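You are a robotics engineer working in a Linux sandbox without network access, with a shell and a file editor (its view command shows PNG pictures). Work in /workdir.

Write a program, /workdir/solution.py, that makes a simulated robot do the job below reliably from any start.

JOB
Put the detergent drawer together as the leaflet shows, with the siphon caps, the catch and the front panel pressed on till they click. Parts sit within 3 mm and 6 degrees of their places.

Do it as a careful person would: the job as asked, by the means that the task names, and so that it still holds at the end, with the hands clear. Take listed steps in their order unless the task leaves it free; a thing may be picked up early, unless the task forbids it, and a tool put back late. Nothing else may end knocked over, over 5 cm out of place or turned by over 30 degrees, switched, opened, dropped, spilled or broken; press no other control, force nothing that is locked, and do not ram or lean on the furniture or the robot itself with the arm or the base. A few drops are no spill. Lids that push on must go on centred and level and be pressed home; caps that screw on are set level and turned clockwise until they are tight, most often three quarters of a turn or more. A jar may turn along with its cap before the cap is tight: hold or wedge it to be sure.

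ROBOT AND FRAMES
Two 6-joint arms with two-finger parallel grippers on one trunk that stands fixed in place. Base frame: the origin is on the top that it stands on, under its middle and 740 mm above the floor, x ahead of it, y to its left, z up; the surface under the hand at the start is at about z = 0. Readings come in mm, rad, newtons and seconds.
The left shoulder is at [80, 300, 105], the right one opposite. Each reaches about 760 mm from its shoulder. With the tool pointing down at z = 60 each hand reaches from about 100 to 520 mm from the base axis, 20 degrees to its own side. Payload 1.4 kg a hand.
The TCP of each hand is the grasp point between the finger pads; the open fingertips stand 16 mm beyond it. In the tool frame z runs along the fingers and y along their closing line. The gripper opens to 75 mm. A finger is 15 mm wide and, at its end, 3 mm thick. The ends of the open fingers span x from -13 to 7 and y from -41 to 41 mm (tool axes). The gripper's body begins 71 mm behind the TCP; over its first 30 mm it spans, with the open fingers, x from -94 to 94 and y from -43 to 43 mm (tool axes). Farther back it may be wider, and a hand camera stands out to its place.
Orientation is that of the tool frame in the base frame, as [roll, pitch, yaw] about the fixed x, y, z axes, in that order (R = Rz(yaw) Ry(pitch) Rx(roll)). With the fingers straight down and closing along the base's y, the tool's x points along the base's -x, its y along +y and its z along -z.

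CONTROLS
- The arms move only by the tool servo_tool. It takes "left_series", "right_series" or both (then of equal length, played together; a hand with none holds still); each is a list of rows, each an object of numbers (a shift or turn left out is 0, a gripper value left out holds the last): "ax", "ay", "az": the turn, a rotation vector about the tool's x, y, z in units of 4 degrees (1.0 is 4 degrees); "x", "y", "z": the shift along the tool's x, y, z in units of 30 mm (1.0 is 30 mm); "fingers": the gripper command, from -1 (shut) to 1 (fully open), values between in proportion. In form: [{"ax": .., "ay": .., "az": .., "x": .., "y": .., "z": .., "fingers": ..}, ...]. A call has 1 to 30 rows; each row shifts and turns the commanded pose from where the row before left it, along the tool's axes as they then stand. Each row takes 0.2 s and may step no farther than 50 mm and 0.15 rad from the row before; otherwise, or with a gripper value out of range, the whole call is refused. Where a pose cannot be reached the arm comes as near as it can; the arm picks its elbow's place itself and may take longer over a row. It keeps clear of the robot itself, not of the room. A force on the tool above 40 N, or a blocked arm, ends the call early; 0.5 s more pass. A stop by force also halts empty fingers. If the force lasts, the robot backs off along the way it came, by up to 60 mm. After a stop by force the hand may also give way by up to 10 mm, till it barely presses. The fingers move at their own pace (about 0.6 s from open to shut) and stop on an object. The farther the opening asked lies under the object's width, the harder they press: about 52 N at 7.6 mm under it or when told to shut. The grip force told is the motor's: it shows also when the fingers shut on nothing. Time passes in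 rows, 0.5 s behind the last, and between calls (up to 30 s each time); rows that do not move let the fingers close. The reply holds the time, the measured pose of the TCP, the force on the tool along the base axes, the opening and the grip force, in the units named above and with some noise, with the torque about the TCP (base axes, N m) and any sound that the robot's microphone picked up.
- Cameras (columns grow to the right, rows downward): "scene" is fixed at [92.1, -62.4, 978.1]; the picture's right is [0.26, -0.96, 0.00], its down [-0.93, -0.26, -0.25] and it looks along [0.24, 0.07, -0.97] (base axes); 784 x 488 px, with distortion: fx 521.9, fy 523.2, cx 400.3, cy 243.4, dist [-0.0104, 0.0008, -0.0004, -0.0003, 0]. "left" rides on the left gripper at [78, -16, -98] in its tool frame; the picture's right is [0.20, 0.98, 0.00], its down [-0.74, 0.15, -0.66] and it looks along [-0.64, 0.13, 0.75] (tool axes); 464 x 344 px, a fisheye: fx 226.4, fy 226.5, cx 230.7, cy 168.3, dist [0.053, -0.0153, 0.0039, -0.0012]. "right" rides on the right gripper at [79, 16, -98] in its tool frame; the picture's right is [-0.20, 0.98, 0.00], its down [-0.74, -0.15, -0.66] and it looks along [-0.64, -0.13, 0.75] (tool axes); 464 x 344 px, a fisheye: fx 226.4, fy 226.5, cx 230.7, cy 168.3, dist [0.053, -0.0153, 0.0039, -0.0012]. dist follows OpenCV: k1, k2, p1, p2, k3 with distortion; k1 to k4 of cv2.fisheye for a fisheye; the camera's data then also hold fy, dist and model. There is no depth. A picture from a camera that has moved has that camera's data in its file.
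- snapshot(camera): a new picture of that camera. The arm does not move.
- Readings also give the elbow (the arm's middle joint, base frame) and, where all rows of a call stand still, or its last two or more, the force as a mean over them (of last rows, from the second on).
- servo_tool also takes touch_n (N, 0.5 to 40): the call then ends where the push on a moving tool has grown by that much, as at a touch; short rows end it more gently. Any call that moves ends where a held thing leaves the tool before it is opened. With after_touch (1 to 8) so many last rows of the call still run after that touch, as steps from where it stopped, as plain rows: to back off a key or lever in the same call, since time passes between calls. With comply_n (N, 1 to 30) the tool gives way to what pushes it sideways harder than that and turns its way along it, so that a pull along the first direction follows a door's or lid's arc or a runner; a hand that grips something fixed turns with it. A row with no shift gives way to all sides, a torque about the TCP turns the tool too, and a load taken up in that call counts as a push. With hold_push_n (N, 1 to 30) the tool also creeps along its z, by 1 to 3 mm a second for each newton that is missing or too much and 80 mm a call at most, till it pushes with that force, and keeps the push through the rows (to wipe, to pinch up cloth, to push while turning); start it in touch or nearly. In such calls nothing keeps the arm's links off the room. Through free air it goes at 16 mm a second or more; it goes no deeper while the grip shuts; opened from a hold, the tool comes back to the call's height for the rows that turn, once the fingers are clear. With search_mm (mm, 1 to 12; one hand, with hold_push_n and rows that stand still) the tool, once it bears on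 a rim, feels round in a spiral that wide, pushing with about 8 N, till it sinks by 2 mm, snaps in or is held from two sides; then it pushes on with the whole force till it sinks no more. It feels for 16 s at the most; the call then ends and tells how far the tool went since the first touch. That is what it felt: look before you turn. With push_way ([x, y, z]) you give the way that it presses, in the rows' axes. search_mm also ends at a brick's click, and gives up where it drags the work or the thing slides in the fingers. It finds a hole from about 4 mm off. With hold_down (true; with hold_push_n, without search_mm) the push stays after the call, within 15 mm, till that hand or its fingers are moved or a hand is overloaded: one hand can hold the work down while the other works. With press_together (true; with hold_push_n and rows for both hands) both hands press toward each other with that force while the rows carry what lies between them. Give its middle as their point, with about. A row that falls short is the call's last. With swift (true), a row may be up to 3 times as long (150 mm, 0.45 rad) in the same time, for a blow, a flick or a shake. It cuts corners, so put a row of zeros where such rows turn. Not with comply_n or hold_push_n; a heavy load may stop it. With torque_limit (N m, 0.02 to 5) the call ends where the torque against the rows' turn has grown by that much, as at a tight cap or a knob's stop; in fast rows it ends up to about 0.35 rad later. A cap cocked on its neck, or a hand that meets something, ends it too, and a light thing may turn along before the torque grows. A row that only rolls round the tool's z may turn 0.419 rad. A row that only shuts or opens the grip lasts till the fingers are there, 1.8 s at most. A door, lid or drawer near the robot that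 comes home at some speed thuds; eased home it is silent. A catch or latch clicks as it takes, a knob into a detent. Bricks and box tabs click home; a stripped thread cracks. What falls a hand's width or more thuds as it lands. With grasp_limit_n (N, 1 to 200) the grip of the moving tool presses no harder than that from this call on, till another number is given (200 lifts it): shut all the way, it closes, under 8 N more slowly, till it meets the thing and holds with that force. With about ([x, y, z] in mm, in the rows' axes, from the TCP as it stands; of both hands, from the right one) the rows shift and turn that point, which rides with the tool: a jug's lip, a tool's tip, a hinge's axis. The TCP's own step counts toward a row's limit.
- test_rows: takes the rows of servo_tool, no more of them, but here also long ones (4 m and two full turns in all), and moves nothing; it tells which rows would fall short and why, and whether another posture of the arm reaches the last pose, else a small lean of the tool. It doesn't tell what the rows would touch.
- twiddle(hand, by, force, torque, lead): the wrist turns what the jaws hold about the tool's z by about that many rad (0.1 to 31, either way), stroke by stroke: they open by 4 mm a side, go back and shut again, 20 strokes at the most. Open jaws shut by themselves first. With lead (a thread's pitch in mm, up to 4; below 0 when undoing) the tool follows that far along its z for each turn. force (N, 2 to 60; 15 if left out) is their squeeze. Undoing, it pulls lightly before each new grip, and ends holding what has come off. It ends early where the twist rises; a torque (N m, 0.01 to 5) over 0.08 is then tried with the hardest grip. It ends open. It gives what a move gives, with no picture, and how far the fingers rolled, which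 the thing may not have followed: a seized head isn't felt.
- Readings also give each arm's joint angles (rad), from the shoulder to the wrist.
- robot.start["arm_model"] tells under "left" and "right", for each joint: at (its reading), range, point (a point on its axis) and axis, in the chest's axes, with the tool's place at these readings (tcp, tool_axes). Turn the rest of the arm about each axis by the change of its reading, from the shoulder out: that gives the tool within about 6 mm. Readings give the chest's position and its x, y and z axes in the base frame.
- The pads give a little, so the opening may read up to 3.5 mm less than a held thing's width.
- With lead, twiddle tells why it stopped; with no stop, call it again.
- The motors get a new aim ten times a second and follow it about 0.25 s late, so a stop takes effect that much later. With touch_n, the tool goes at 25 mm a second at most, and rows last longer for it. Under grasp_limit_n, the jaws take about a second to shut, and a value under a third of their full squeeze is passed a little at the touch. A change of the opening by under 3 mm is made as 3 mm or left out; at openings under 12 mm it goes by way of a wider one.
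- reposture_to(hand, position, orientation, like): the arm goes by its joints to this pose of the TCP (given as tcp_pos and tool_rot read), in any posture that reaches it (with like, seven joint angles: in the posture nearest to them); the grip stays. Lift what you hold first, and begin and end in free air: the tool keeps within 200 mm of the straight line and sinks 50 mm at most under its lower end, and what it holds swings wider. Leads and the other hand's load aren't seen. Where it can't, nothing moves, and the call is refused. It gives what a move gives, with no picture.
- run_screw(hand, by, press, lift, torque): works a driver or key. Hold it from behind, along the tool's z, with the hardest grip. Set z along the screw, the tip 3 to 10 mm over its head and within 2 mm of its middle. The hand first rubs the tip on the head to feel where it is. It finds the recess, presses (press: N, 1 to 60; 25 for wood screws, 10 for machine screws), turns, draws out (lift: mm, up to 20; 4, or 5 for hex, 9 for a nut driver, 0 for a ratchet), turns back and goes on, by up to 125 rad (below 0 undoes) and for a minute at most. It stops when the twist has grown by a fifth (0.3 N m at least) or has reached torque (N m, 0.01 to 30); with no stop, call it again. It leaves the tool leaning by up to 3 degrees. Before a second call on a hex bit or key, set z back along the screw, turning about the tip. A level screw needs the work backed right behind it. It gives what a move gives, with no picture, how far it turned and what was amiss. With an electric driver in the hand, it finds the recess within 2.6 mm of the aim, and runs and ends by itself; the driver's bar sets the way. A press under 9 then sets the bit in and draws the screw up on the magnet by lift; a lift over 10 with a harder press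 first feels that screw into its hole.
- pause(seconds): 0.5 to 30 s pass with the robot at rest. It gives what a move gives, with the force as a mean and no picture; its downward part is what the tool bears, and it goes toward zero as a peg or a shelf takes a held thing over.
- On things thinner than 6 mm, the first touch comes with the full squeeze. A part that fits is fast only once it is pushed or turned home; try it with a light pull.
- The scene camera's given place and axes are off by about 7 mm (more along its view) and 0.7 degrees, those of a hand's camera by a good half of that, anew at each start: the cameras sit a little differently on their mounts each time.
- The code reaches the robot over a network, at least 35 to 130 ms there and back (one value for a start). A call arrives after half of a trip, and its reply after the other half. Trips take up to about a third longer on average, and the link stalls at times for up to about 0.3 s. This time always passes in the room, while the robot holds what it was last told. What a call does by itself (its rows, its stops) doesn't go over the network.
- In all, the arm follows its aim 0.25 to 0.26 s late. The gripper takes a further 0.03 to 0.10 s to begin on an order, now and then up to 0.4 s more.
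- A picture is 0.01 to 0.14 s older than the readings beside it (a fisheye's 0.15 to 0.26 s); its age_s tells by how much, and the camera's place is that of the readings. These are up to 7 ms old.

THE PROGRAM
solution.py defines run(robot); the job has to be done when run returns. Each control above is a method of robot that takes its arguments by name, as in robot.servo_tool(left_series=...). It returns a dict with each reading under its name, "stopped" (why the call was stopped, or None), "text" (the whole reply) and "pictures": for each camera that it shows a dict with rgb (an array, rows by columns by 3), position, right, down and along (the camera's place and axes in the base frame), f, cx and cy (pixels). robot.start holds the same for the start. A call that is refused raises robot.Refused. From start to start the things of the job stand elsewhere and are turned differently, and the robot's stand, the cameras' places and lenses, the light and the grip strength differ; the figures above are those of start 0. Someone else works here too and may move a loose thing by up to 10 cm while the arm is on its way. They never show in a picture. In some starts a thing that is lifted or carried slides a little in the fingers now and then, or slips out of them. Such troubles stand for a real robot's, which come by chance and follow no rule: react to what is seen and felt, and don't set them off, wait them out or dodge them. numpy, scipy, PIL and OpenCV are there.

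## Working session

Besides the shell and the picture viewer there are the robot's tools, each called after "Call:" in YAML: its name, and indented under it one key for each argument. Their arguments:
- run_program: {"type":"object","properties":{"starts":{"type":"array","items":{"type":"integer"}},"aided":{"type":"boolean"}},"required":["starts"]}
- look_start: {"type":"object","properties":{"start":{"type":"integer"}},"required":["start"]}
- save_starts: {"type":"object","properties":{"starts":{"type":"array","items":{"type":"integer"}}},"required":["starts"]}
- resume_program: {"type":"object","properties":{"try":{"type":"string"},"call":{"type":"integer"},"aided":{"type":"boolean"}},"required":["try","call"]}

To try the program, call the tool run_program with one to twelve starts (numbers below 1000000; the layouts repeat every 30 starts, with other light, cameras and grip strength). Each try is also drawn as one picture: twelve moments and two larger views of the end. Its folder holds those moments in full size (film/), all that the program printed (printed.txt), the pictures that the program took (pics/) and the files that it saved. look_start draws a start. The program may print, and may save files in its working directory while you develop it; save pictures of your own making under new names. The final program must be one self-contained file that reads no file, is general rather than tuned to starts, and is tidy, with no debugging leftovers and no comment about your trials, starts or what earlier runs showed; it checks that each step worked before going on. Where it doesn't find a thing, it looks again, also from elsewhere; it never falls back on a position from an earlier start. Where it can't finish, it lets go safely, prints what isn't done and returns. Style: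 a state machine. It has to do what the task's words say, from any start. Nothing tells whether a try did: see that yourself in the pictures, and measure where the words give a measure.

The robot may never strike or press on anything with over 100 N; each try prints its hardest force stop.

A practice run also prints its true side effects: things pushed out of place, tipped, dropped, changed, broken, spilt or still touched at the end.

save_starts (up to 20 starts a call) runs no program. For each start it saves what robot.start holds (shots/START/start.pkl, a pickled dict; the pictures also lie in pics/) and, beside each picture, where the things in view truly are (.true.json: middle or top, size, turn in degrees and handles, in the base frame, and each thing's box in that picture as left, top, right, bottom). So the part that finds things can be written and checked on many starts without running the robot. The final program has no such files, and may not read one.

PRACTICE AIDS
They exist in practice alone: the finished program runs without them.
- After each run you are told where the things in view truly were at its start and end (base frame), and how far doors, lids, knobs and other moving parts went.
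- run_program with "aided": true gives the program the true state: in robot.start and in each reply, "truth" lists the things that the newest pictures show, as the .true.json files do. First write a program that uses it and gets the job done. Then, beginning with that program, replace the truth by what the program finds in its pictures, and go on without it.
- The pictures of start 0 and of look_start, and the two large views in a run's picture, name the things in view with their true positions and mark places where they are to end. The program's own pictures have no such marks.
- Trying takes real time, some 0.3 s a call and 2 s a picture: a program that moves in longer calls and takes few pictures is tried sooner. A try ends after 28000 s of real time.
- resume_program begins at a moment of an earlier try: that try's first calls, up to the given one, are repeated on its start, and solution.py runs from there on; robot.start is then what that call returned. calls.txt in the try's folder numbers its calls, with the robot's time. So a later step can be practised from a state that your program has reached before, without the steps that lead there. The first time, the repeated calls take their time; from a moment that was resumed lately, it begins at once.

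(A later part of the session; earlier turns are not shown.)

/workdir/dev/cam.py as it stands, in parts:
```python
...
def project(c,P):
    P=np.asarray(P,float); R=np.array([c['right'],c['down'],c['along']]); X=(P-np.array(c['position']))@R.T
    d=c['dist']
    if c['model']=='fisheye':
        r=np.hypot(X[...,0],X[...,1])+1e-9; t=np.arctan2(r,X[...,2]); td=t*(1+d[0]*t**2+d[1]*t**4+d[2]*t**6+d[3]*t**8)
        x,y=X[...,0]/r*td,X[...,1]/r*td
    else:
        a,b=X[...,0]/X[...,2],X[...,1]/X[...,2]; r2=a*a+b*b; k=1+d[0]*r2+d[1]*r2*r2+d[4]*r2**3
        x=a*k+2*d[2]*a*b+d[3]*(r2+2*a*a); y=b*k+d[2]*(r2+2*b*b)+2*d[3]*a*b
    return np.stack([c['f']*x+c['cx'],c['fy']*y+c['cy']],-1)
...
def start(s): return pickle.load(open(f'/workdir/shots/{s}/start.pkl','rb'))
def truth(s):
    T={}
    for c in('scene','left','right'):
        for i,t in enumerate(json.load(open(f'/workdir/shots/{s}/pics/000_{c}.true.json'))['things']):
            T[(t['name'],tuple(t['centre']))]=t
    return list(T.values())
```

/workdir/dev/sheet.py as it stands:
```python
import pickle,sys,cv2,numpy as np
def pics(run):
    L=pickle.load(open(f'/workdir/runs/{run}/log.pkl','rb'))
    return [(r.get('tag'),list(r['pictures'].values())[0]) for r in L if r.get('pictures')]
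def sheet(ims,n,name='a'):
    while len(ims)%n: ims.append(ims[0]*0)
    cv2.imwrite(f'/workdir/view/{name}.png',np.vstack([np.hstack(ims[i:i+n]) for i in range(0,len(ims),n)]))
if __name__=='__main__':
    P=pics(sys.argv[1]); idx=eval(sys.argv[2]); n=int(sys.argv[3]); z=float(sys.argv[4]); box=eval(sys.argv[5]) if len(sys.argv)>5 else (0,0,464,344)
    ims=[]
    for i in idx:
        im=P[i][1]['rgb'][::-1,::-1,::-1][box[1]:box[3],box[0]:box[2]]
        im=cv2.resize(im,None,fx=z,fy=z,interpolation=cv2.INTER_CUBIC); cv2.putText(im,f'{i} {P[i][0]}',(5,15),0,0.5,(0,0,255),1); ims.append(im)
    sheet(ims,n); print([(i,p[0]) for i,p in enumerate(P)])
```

```bash
cd /workdir; cat dev/xlib.py dev/xlib2.py; cat dev/x5.py | head -60; cat shots/0/pics/000_scene.true.json | head -c 3000
```

```text
import numpy as np, cv2, pickle, time, os, sys
from scipy.spatial.transform import Rotation as Rot
def rpy(v): return Rot.from_euler('xyz',v).as_matrix()
def rv(v): return Rot.from_rotvec(v).as_matrix()
def logR(R): return Rot.from_matrix(R).as_rotvec()
def unit(v): v=np.asarray(v,float); return v/np.linalg.norm(v)
def down(yaw=0.0): return rv([0,0,yaw])@np.diag([-1.,1,-1])
class X:
    def __init__(s,robot):
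        s.r=robot; s.last=robot.start; s.log=[]
        s.cmd={h:s.pose(h) for h in('left','right')}
    def pose(s,h): return np.array(s.last[h+'_tcp_pos'],float),rpy(s.last[h+'_tool_rot'])
    def rows(s,p0,R0,p1,R1,step=40,astep=0.14,n=None):
        w=logR(R0.T@R1); n=n or max(1,int(np.ceil(max(np.linalg.norm(p1-p0)/step,np.linalg.norm(w)/astep))))
        out=[]
        for i in range(n):
            R=R0@rv(w*i/n); d=R.T@(p1-p0)/n/30; a=np.degrees(w)/n/4
            out.append(dict(x=d[0],y=d[1],z=d[2],ax=a[0],ay=a[1],az=a[2]))
        return [{k:float(v) for k,v in r.items()} for r in out]
    def servo(s,h,rows,**k):
        for i in range(0,len(rows),30):
            t=time.time()
            s.last=s.r.servo_tool(**{h+'_series':rows[i:i+30]},**k)
            s.log.append(s.last)
        return s.last
    def go(s,h,p,R,rel='meas',**k):
        p0,R0=s.pose(h) if rel=='meas' else s.cmd[h]
        p=np.array(p,float)
        s.servo(h,s.rows(p0,R0,p,R),**k); s.cmd[h]=(p,R)
        q,Q=s.pose(h)
        print('go',h,p.round(1),'err',(q-p).round(1),np.degrees(logR(Q@R.T)).round(1),s.last['stopped'],s.last[h+'_contact_force'],'t',s.last['time_s'],list(s.last['pictures']))
    def snap(s,c):
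        r=s.r.snapshot(camera=c); s.log.append(r); return r
    def save(s): pickle.dump(s.log,open('log.pkl','wb'))
CAM={'left':np.array([78,-16,-98.]),'right':np.array([79,16,-98.])}
def goq(x,h,q1,**k):
    q0=ik(h,*x.cmd[h]); n=int(np.ceil(max(np.abs(q1-q0).max()/0.09,np.abs((q1-q0)[1:4].sum())/0.09,1)))
    rows=[]; P=[fk(h,q0+(q1-q0)*i/n) for i in range(n+1)]
    for a,b in zip(P,P[1:]): rows+=x.rows(*a,*b,step=48,astep=0.145)
    x.servo(h,rows+[{},{}],**k); x.cmd[h]=P[-1]
    if 'out of reach' in x.last['text'] or x.last['stopped']: print('!!',x.last['text']); x.cmd[h]=x.pose(h)
    q,Q=x.pose(h); print('goq',h,P[-1][0].round(),(q-P[-1][0]).round(1),np.degrees(logR(Q@P[-1][1].T)).round(1),x.last[h+'_contact_force'])
def viewpose(h,T,d,dist,off=0.33):
    "camera sees T along the world direction d at dist"
    s=SIDE[h]; al=unit([-0.64,0.13*s,0.75]); dn=unit([-0.74,0.15*s,-0.66]); v=unit(al*np.cos(off)-dn*np.sin(off)); d=unit(d)
    R0=Rot.align_vectors([d],[v])[0].as_matrix(); best=None
    for a in np.radians(np.arange(0,360,10)):
        R=rv(d*a)@R0; p=np.array(T)-d*dist-R@CAM[h]; m=margin(h,p,R)
        sc=min(m,0.15)*10-abs(R[2,1])-abs(ik(h,p,R)[5])*0.2 if m>0.03 else -99
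        if best is None or sc>best[0]: best=(sc,p,R)
    return best if best[0]>-99 else None
def tips(p,R): return np.array([p+R@[a,b,c] for a in(-13,7) for b in(-41,41) for c in(16,)]+[p+R@[a,b,-71] for a in(-94,94) for b in(-50,50)])
def run(robot):
    x=X(robot); out=[]
    home=np.array([0,-0.2,1.3,1.2,1.57,0])
    goq(x,'right',home); h='right'
    def jq(qs,tag,still=1):
        rows=[]
        for q in qs:
            P=fk(h,q); rows+=x.rows(*x.cmd[h],*P,step=48,astep=0.145); x.cmd[h]=P
        x.servo(h,rows+[{}]*still); r=x.last
        out.append(dict(tag=tag,cmd=np.array(qs[-1]),q=joints(r,h),qi=ik(h,*x.pose(h)),F=np.array(r.get(h+'_mean force',r[h+'_contact_force'])),M=np.array(r[h+'_moment']),t=r['time_s']))
    rng=np.random.default_rng(0)
    for name,p,R in(('A',[300,-60,110],down(0.7)),('B',[500,-60,120],Rz(0.5)@Ry(-0.6)@down())):
        q0=ik(h,np.array(p,float),R); goq(x,h,q0)
        s=np.sign(ik(h,np.array(p,float)-[0,0,5],R)-q0); s[s==0]=1; print(name,q0.round(2),s)
        back=np.array([.03,.07,.06,.04,.025,.035])*s
        for n in (1,3,6):
            for i in range(7):
                q=q0+rng.normal(size=6)*0.004
                jq([q-back,q-back]+[q-back*(1-(k+1)/n) for k in range(n)],(name,'rep',n))
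        q=q0-back; jq([q],(name,'back'))
        for i in range(26): q=q+s*np.array([.002,.005,.004,.003,.002,.002]); jq([q],(name,'creep'),0)
        for i in range(26): q=q-s*np.array([.002,.005,.004,.003,.002,.002]); jq([q],(name,'creepback'),0)
    pickle.dump(out,open('out.pkl','wb'))
{"time_s": 0.0, "things": [{"name": "detergent drawer", "centre": [278.0, 41.0, 23.0], "size": [144.0, 240.0, 46.0], "yaw": -73.0, "tilt": 0, "foot_top_z": [0.0, 46.0], "box": [326, 204, 408, 338]}, {"name": "softener cup", "centre": [57.0, -114.0, 28.0], "size": [50.0, 76.0, 56.0], "yaw": -145.0, "tilt": 0, "foot_top_z": [0.0, 56.0], "box": [391, 392, 444, 437]}, {"name": "bleach cup", "centre": [472.0, -24.0, 28.0], "size": [50.0, 60.0, 56.0], "yaw": -19.0, "tilt": 0, "foot_top_z": [0.0, 56.0], "box": [406, 159, 448, 206]}, {"name": "tablet basket", "centre": [310.0, 374.0, 28.0], "size": [50.0, 46.0, 56.0], "yaw": 64.0, "tilt": 0, "foot_top_z": [0.0, 56.0], "box": [179, 187, 225, 229]}, {"name": "liquid gate", "centre": [348.0, -260.0, 37.0], "size": [64.0, 12.0, 62.0], "yaw": -90.0, "tilt": 3, "foot_top_z": [6.0, 68.0], "box": [515, 267, 554, 282]}, {"name": "siphon cap", "centre": [241.0, -213.0, 34.0], "size": [30.0, 30.0, 67.0], "yaw": -108.0, "tilt": 0, "foot_top_z": [0.0, 67.0], "box": [487, 316, 507, 333]}, {"name": "siphon cap", "centre": [347.0, -171.0, 14.0], "size": [30.0, 30.0, 67.0], "yaw": -56.0, "tilt": 86, "foot_top_z": [-3.0, 31.0], "box": [467, 255, 504, 276]}, {"name": "release catch", "centre": [316.0, -101.0, 14.0], "size": [20.0, 30.0, 28.0], "yaw": -91.0, "tilt": 0, "foot_top_z": [0.0, 28.0], "box": [438, 262, 453, 282]}, {"name": "drawer front panel", "centre": [234.0, 243.0, 15.0], "size": [170.0, 29.0, 72.0], "yaw": 159.0, "tilt": 90, "foot_top_z": [0.0, 29.0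], "box": [212, 220, 300, 314]}, {"name": "detergent drawer leaflet", "centre": [654.0, 38.0, 133.0], "size": [420.0, 193.0, 265.0], "yaw": -93.0, "tilt": 0, "foot_top_z": [0.0, 265.0], "box": [307, -9, 563, 171]}]}
```

View /workdir/start0/pics/000_scene.png

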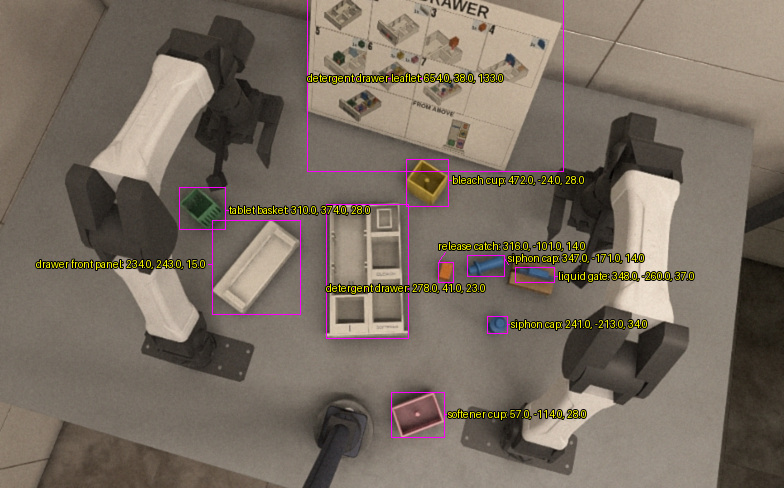

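```bash
cd /workdir; python3 dev/sheet.py 005_start17 "[9,10,11,12,13,14,15,16,17,18,19,20]" 4 1 
```

```text
[(0, ('leaf', 370, 75)), (1, ('leaf', 265, 75)), (2, ('leaf', 160, 75)), (3, ('leaf', 55, 75)), (4, ('leaf', 55, 160)), (5, ('leaf', 160, 160)), (6, ('leaf', 265, 160)), (7, ('leaf', 310, 245)), (8, ('leaf', 110, 245)), (9, ('catch', 40, 75)), (10, ('catch', 40, 45)), (11, ('catch', 90, 50)), (12, ('catch', 0, 50)), (13, ('gate', 0, 70)), (14, ('gate', 0, 35)), (15, ('gate', -50, 45)), (16, ('gate', 50, 45)), (17, ('cap', 80, 75)), (18, ('cap', 100, 50)), (19, ('cap', 140, 50)), (20, ('soft', 50, 85)), (21, ('soft', 50, 60)), (22, ('soft', 100, 50)), (23, ('drawer', 60, 80)), (24, ('drawer', 60, 55)), (25, ('drawer', 70, 70)), (26, ('drawer', 70, 45)), (27, ('drawer', 40, 40)), (28, ('drawer', -50, 85)), (29, ('drawer', -50, 60)), (30, ('drawer', -60, 85)), (31, ('drawer', -60, 50)), (32, ('drawer', -110, 55)), (33, ('drawer', -70, 85)), (34, ('drawer', -20, 40)), (35, ('drawer', -20, 20)), (36, ('basket', 0, 75)), (37, ('basket', 40, 55)), (38, ('basket', -40, 55)), (39, ('panel', 0, 85)), (40, ('panel', 60, 60)), (41, ('panel', -60, 60))]
```

View /workdir/view/a.png

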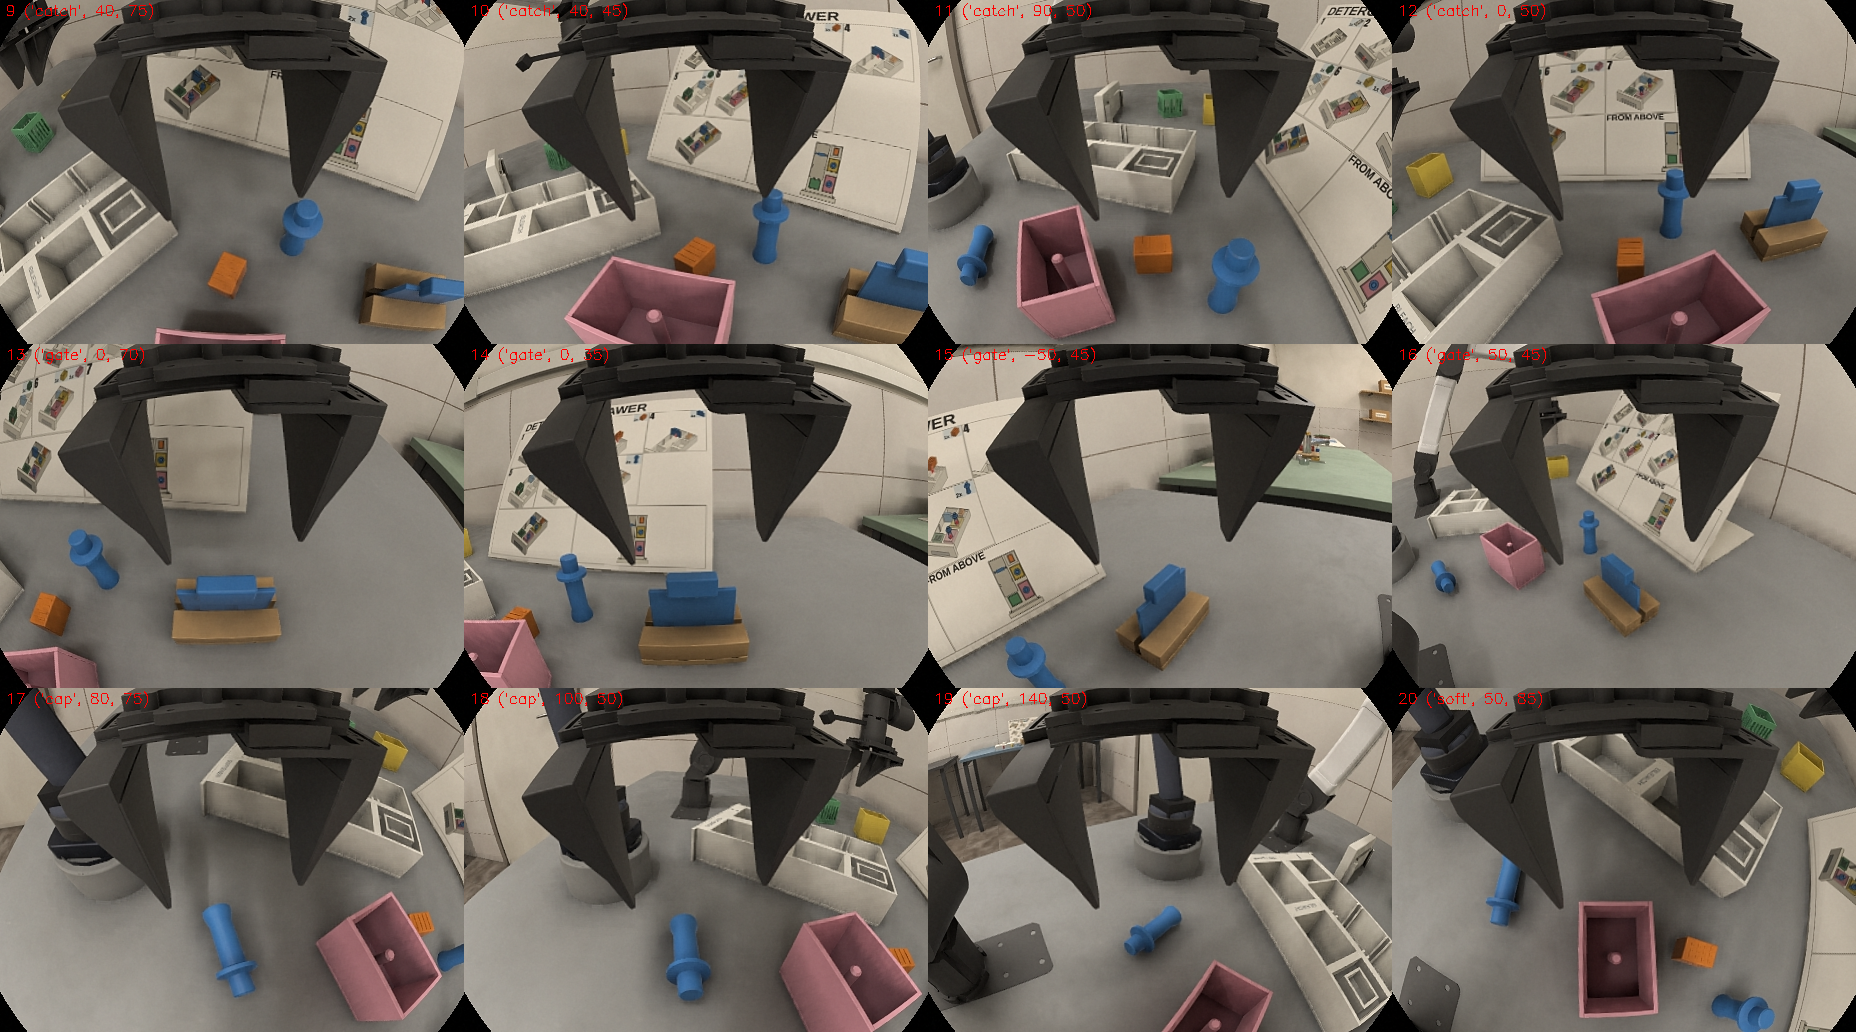

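```bash
cd /workdir; python3 dev/sheet.py 006_start25 "[0,1,2,3,4,5,6,7,8,9,10,11,12,13,14,15]" 4 1 >/dev/null; cp view/a.png view/b.png;  python3 dev/sheet.py 005_start17 "[36,37,38,39,40,41]" 3 1.4 >/dev/null; cat dev/leaf.py | head -30; ls view
```

```text
from cam import *
ims=[]
for s in range(30):
    d=start(s); T=[t for t in truth(s) if 'leaflet' in t['name']]
    if not T: T=[dict(centre=[700,-300,133],yaw=-90)]
    t=T[0]; R=Rot.from_euler('z',t['yaw'],degrees=True).as_matrix(); c=np.array(t['centre'])*[1,1,0]
    a=np.radians(28); V=R@np.array([0,-np.sin(a),-np.cos(a)]); O=c+R@np.array([-220,-96,0])-V*310
    im=warp(d['pictures']['scene'],O,R[:,0],V,440,320,1.4)[:,:,::-1].copy()
    cv2.putText(im,str(s),(230,140),0,1,(0,0,255),2); ims.append(im)
cv2.imwrite('/workdir/view/a.png',np.vstack([np.hstack(ims[i:i+5]) for i in range(0,30,5)]))
a.png
b.png
c.png
m0.png
m1.png
m2.png
m3.png
m4.png
```

View /workdir/view/a.png

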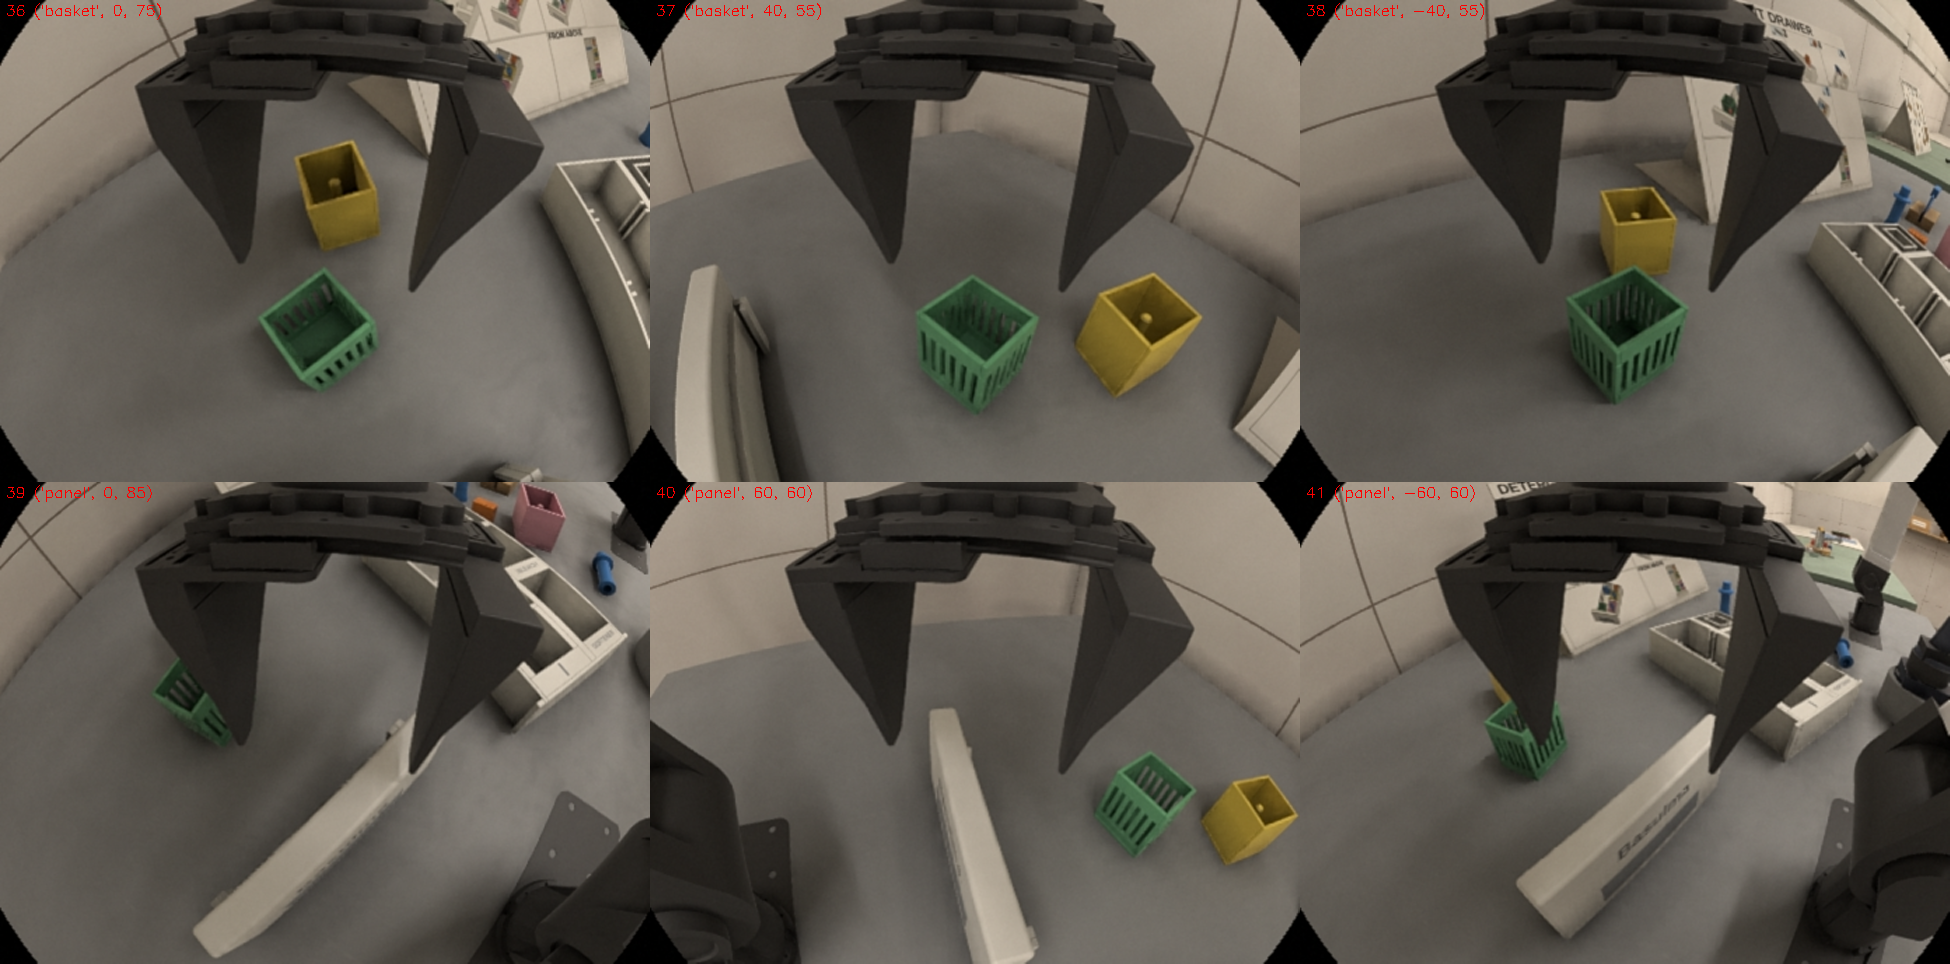

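View /workdir/view/b.png

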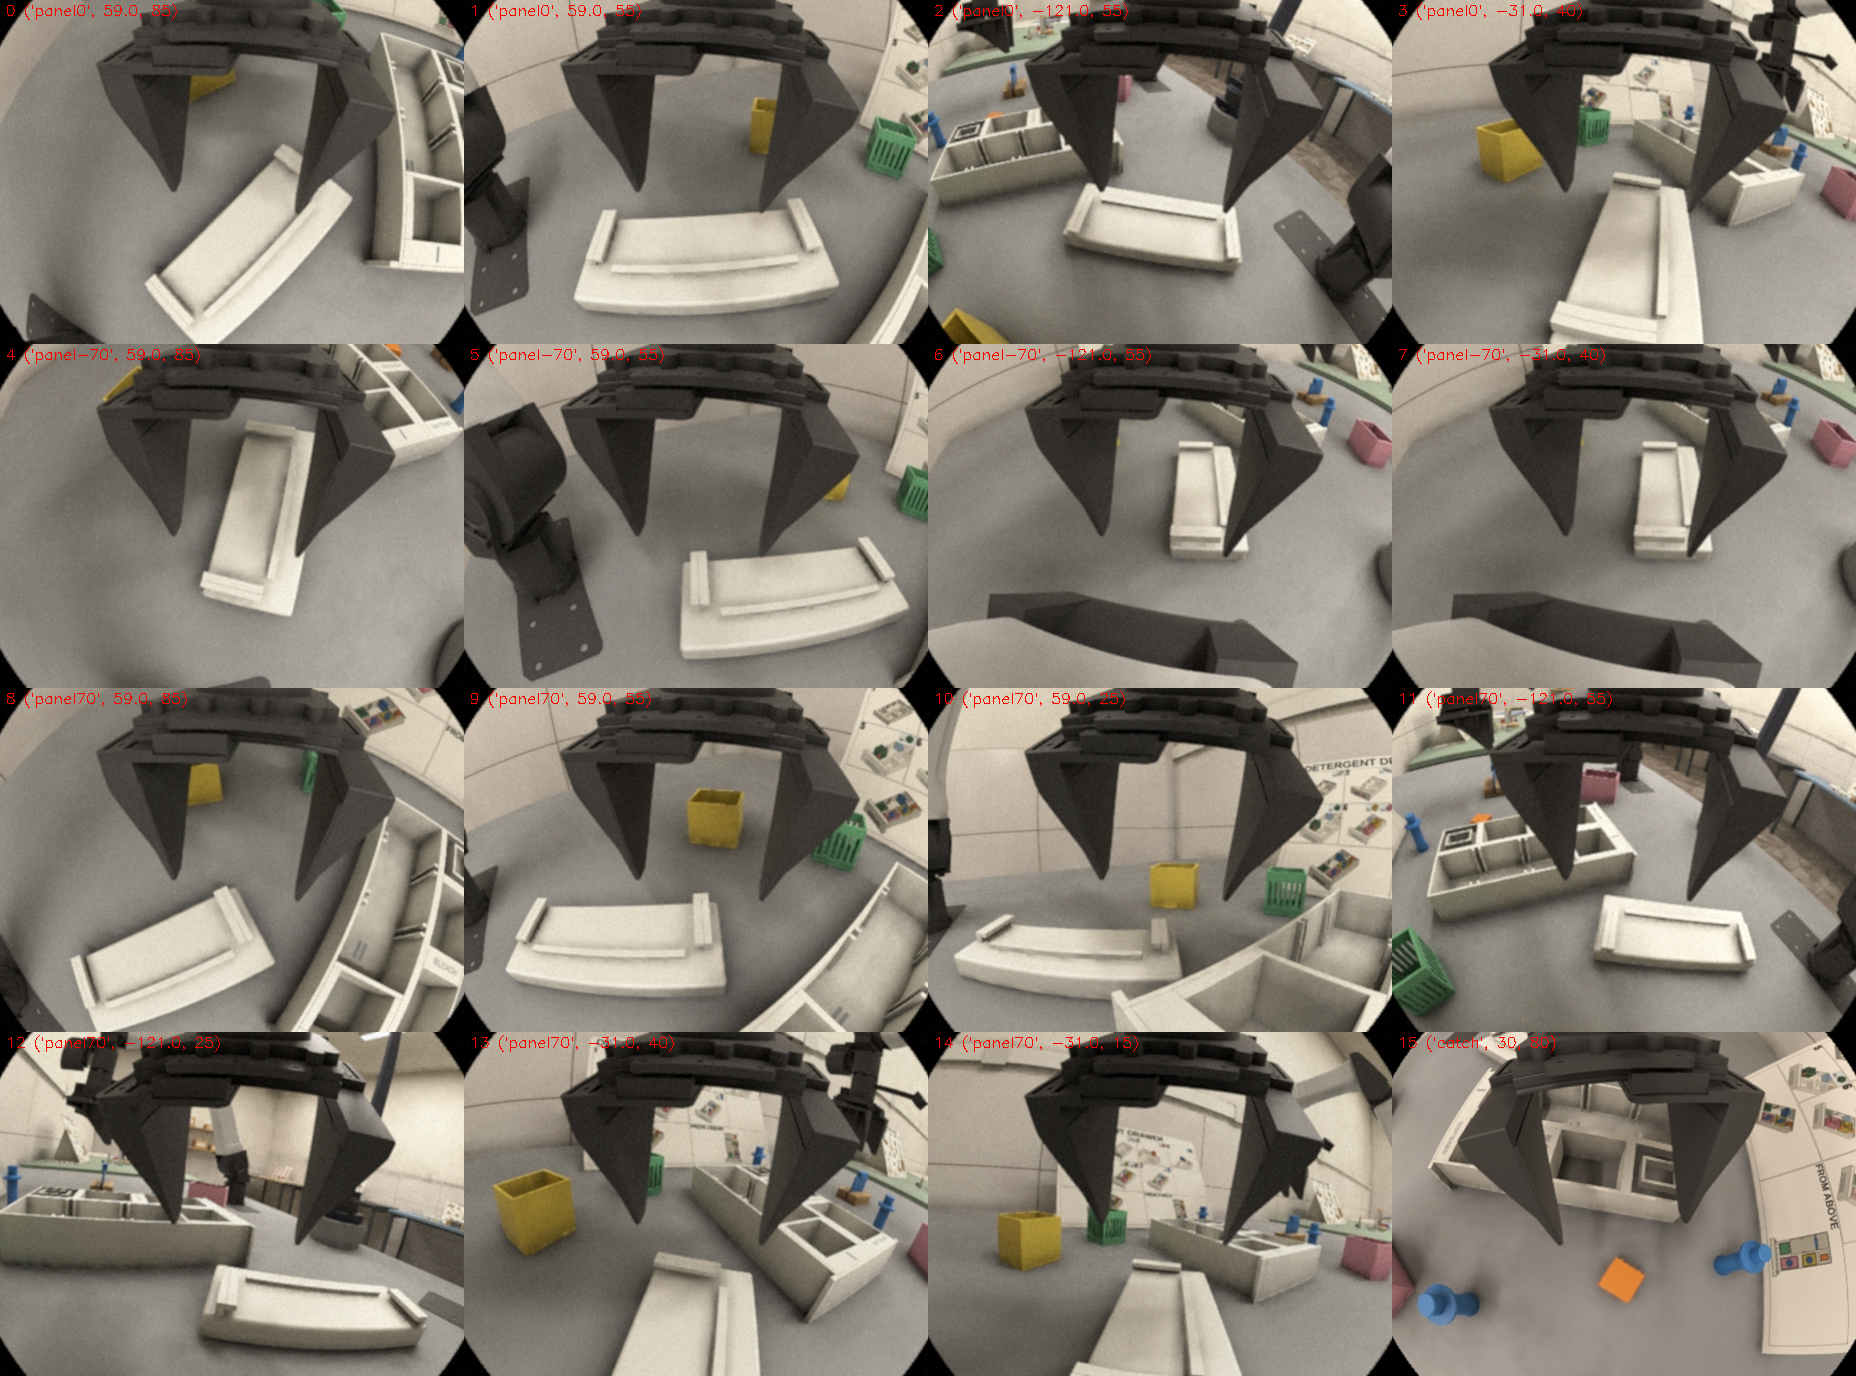

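```bash
cd /workdir; cat > dev/c1.py <<'E'
from cam import *
import collections
S=collections.defaultdict(list); pts=[]
for s in range(30):
    d=start(s)
    for c in('scene','left','right'):
        rgb=d['pictures'][c]['rgb'].astype(np.float32); im=cv2.GaussianBlur(rgb,(0,0),1)
        L=im.mean(-1); ok=(L>50)&(L<200); g=np.median((im/L[...,None].clip(1))[ok],0); w=im/g
        S['gain'].append(np.r_[g,np.median(L[ok])])
        a=(w[...,0]-(w[...,1]+w[...,2])/2); b=(w[...,1]-w[...,2])*.866; L=w.mean(-1); sat=np.hypot(a,b)/(L+12); hue=np.degrees(np.arctan2(b,a))
        for t in json.load(open(f'/workdir/shots/{s}/pics/000_{c}.true.json'))['things']:
            x0,y0,x1,y1=t['box']; 
            if x0<0 or y0<0 or x1>rgb.shape[1] or y1>rgb.shape[0] or 'drawer' in t['name']: continue
            ss=sat[y0:y1,x0:x1].ravel(); hh=hue[y0:y1,x0:x1].ravel(); m=ss>0.15
            if m.mean()<0.3: continue
            S[t['name']].append([np.median(hh[m]),np.median(ss[m]),np.median(L[y0:y1,x0:x1].ravel()[m])])
            k=np.random.choice(np.flatnonzero(m),40); pts+=list(zip(hh[k],ss[k],rgb[y0:y1,x0:x1].reshape(-1,3)[k]))
for k,v in S.items(): print(k,len(v),np.percentile(v,[0,10,50,90,100],axis=0).T.round(2).tolist())
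im=np.zeros((500,1080,3),np.uint8)+255
for h,s,c in pts: cv2.circle(im,(int((h+180)*3),int(500-s*300)),1,tuple(int(v) for v in c[::-1]),-1)
for h in range(-180,180,20): cv2.putText(im,str(h),((h+180)*3,495),0,.35,(0,0,0)); cv2.line(im,((h+180)*3,470),((h+180)*3,480),(0,0,0))
for s in np.arange(0.2,1.6,.2): cv2.putText(im,'%.1f'%s,(0,int(500-s*300)),0,.35,(0,0,0))
cv2.imwrite('/workdir/view/a.png',im)
ims=[cv2.resize(start(s)['pictures']['scene']['rgb'][:,:,::-1],(392,244),interpolation=cv2.INTER_AREA) for s in range(30)]
cv2.imwrite('/workdir/view/b.png',np.vstack([np.hstack(ims[i:i+5]) for i in range(0,30,5)]))
for s in range(30):
    T={t['name']:t for t in truth(s)}; D=T['detergent drawer']; Lf=T.get('detergent drawer leaflet'); print(s,D['centre'][:2],D['yaw'],Lf and (Lf['centre'][:2],Lf['yaw']),np.round(start(s)['pictures']['scene']['position']).tolist(),len(truth(s)))
E
cd dev; python3 c1.py
```

```text
Traceback (most recent call last):
  File "/workdir/dev/c1.py", line 12, in <module>
    x0,y0,x1,y1=t['box'];
                ~^^^^^^^
KeyError: 'box'
```

View /workdir/view/a.png

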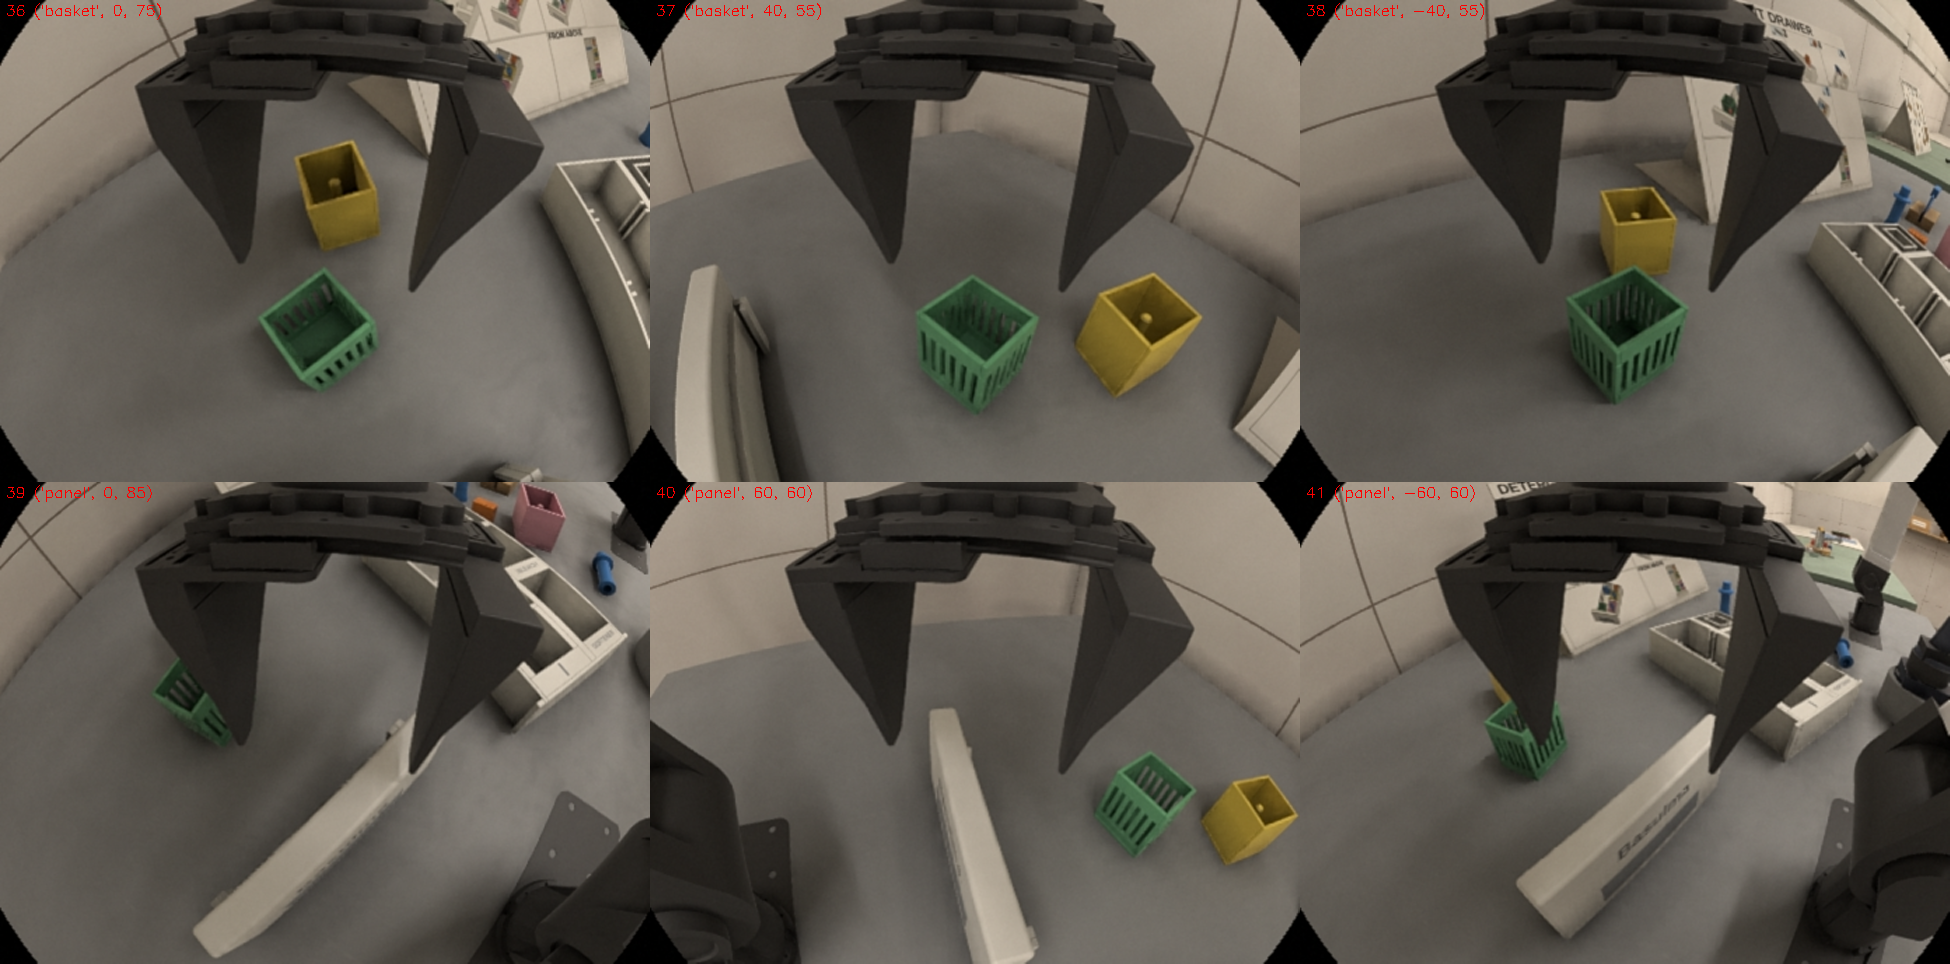

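View /workdir/view/b.png

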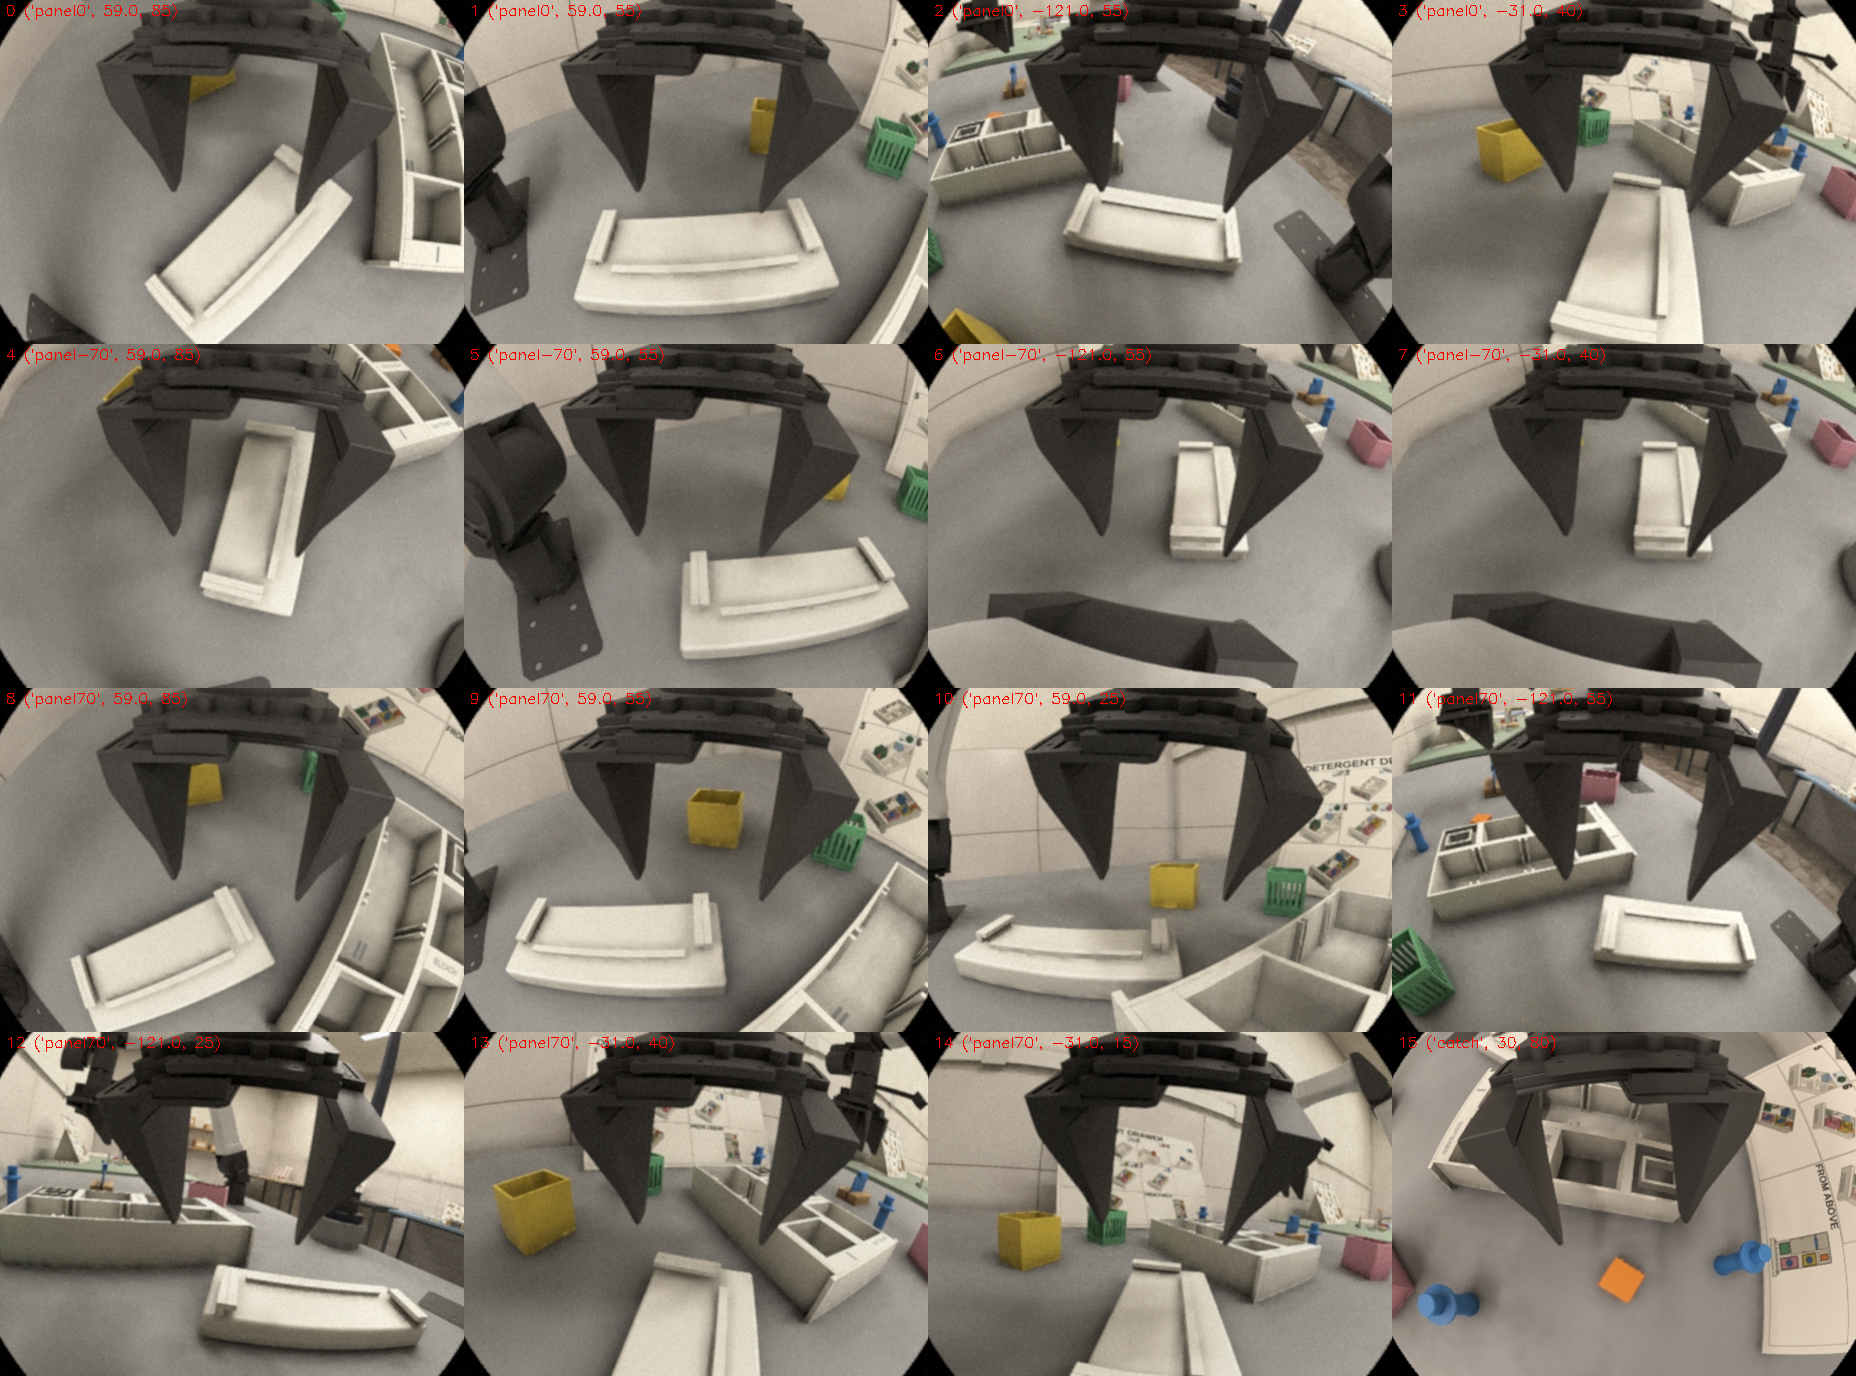

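```bash
cd /workdir/dev; sed -i "s/x0,y0,x1,y1=t\['box'\];/x0,y0,x1,y1=t.get('box',(-1,0,0,0))/" c1.py; python3 c1.py
```

```text
gain 90 [[1.0, 1.01, 1.06, 1.1, 1.15], [0.99, 1.0, 1.01, 1.02, 1.03], [0.83, 0.89, 0.93, 0.98, 1.01], [86.52, 98.24, 123.14, 144.1, 163.19]]
softener cup 36 [[-22.53, -20.97, -15.98, -13.62, -10.98], [0.22, 0.24, 0.27, 0.29, 0.33], [58.48, 73.88, 100.3, 121.69, 151.87]]
bleach cup 50 [[47.61, 48.03, 48.5, 50.11, 51.24], [0.44, 0.63, 0.68, 0.71, 0.76], [59.04, 67.08, 86.96, 115.02, 130.03]]
tablet basket 49 [[133.9, 135.07, 137.32, 140.45, 144.03], [0.26, 0.31, 0.33, 0.35, 0.36], [47.28, 52.33, 65.26, 79.95, 111.81]]
liquid gate 55 [[-146.89, -145.09, -143.93, 30.5, 33.47], [0.33, 0.36, 0.42, 0.54, 0.68], [67.28, 80.23, 97.92, 118.16, 128.38]]
siphon cap 83 [[-147.3, -146.88, -145.98, -145.01, -143.82], [0.4, 0.53, 0.61, 0.69, 0.71], [59.18, 74.42, 93.33, 123.15, 142.53]]
release catch 45 [[25.0, 25.36, 26.57, 27.87, 29.12], [0.65, 0.69, 0.82, 0.92, 0.95], [68.91, 78.92, 102.84, 133.64, 155.97]]
0 [278.0, 41.0] -73.0 ([654.0, 38.0], -93.0) [92.0, -62.0, 978.0] 10
1 [372.0, 3.0] -93.0 ([708.0, 37.0], -88.0) [178.0, -44.0, 994.0] 10
2 [342.0, 124.0] -90.0 ([696.0, 153.0], -92.0) [-53.0, -565.0, 1117.0] 10
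3 [310.0, 14.0] -71.0 ([712.0, -42.0], -90.0) [-5.0, -427.0, 824.0] 10
4 [347.0, 60.0] -98.0 ([670.0, 53.0], -83.0) [-180.0, -758.0, 919.0] 10
5 [282.0, 110.0] -90.0 ([588.0, 32.0], -85.0) [-95.0, 470.0, 902.0] 10
6 [330.0, 193.0] -99.0 ([710.0, 165.0], -91.0) [115.0, -335.0, 912.0] 10
7 [338.0, 124.0] -115.0 ([689.0, 29.0], -89.0) [-318.0, -961.0, 411.0] 10
8 [357.0, -302.0] -101.0 None [44.0, -1265.0, 840.0] 9
9 [315.0, -23.0] -91.0 ([707.0, 22.0], -90.0) [95.0, 58.0, 961.0] 10
10 [266.0, 41.0] -83.0 ([669.0, -64.0], -85.0) [-147.0, 556.0, 1148.0] 10
11 [362.0, 6.0] -88.0 ([700.0, 22.0], -89.0) [211.0, -551.0, 826.0] 10
12 [316.0, 167.0] -88.0 ([689.0, 178.0], -86.0) [-16.0, 896.0, 374.0] 10
13 [375.0, -26.0] 83.0 ([670.0, 112.0], -86.0) [123.0, 32.0, 1058.0] 10
14 [392.0, 6.0] -79.0 ([690.0, 3.0], -89.0) [-273.0, 720.0, 1457.0] 10
15 [315.0, 155.0] -97.0 ([677.0, 172.0], -97.0) [-6.0, 30.0, 1362.0] 10
16 [360.0, 192.0] -94.0 ([621.0, 253.0], -90.0) [66.0, 375.0, 1010.0] 10
17 [227.0, 69.0] -115.0 ([534.0, -86.0], -96.0) [45.0, -13.0, 1007.0] 10
18 [357.0, -29.0] 85.0 ([714.0, 128.0], -90.0) [-208.0, -827.0, 853.0] 10
19 [361.0, 28.0] -101.0 ([702.0, 2.0], -91.0) [-441.0, -757.0, 1336.0] 10
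20 [328.0, 93.0] -66.0 ([695.0, 182.0], -96.0) [20.0, -340.0, 900.0] 10
21 [326.0, -11.0] -94.0 ([710.0, 9.0], -88.0) [-341.0, 725.0, 1408.0] 10
22 [298.0, 53.0] -116.0 ([605.0, 75.0], -95.0) [-303.0, -376.0, 642.0] 10
23 [347.0, 10.0] -62.0 ([633.0, 20.0], -95.0) [-186.0, 575.0, 1118.0] 10
24 [308.0, -7.0] -85.0 ([704.0, -52.0], -89.0) [66.0, 103.0, 978.0] 10
25 [352.0, -15.0] -90.0 ([686.0, -7.0], -90.0) [-232.0, 671.0, 911.0] 10
26 [247.0, 81.0] -89.0 ([642.0, 179.0], -93.0) [-181.0, -515.0, 685.0] 10
27 [360.0, 0.0] -90.0 ([617.0, -96.0], -93.0) [98.0, -24.0, 1014.0] 10
28 [369.0, 101.0] -89.0 ([709.0, 30.0], -89.0) [151.0, -86.0, 988.0] 10
29 [353.0, -11.0] -88.0 ([619.0, -76.0], -84.0) [-403.0, 704.0, 1414.0] 10
```

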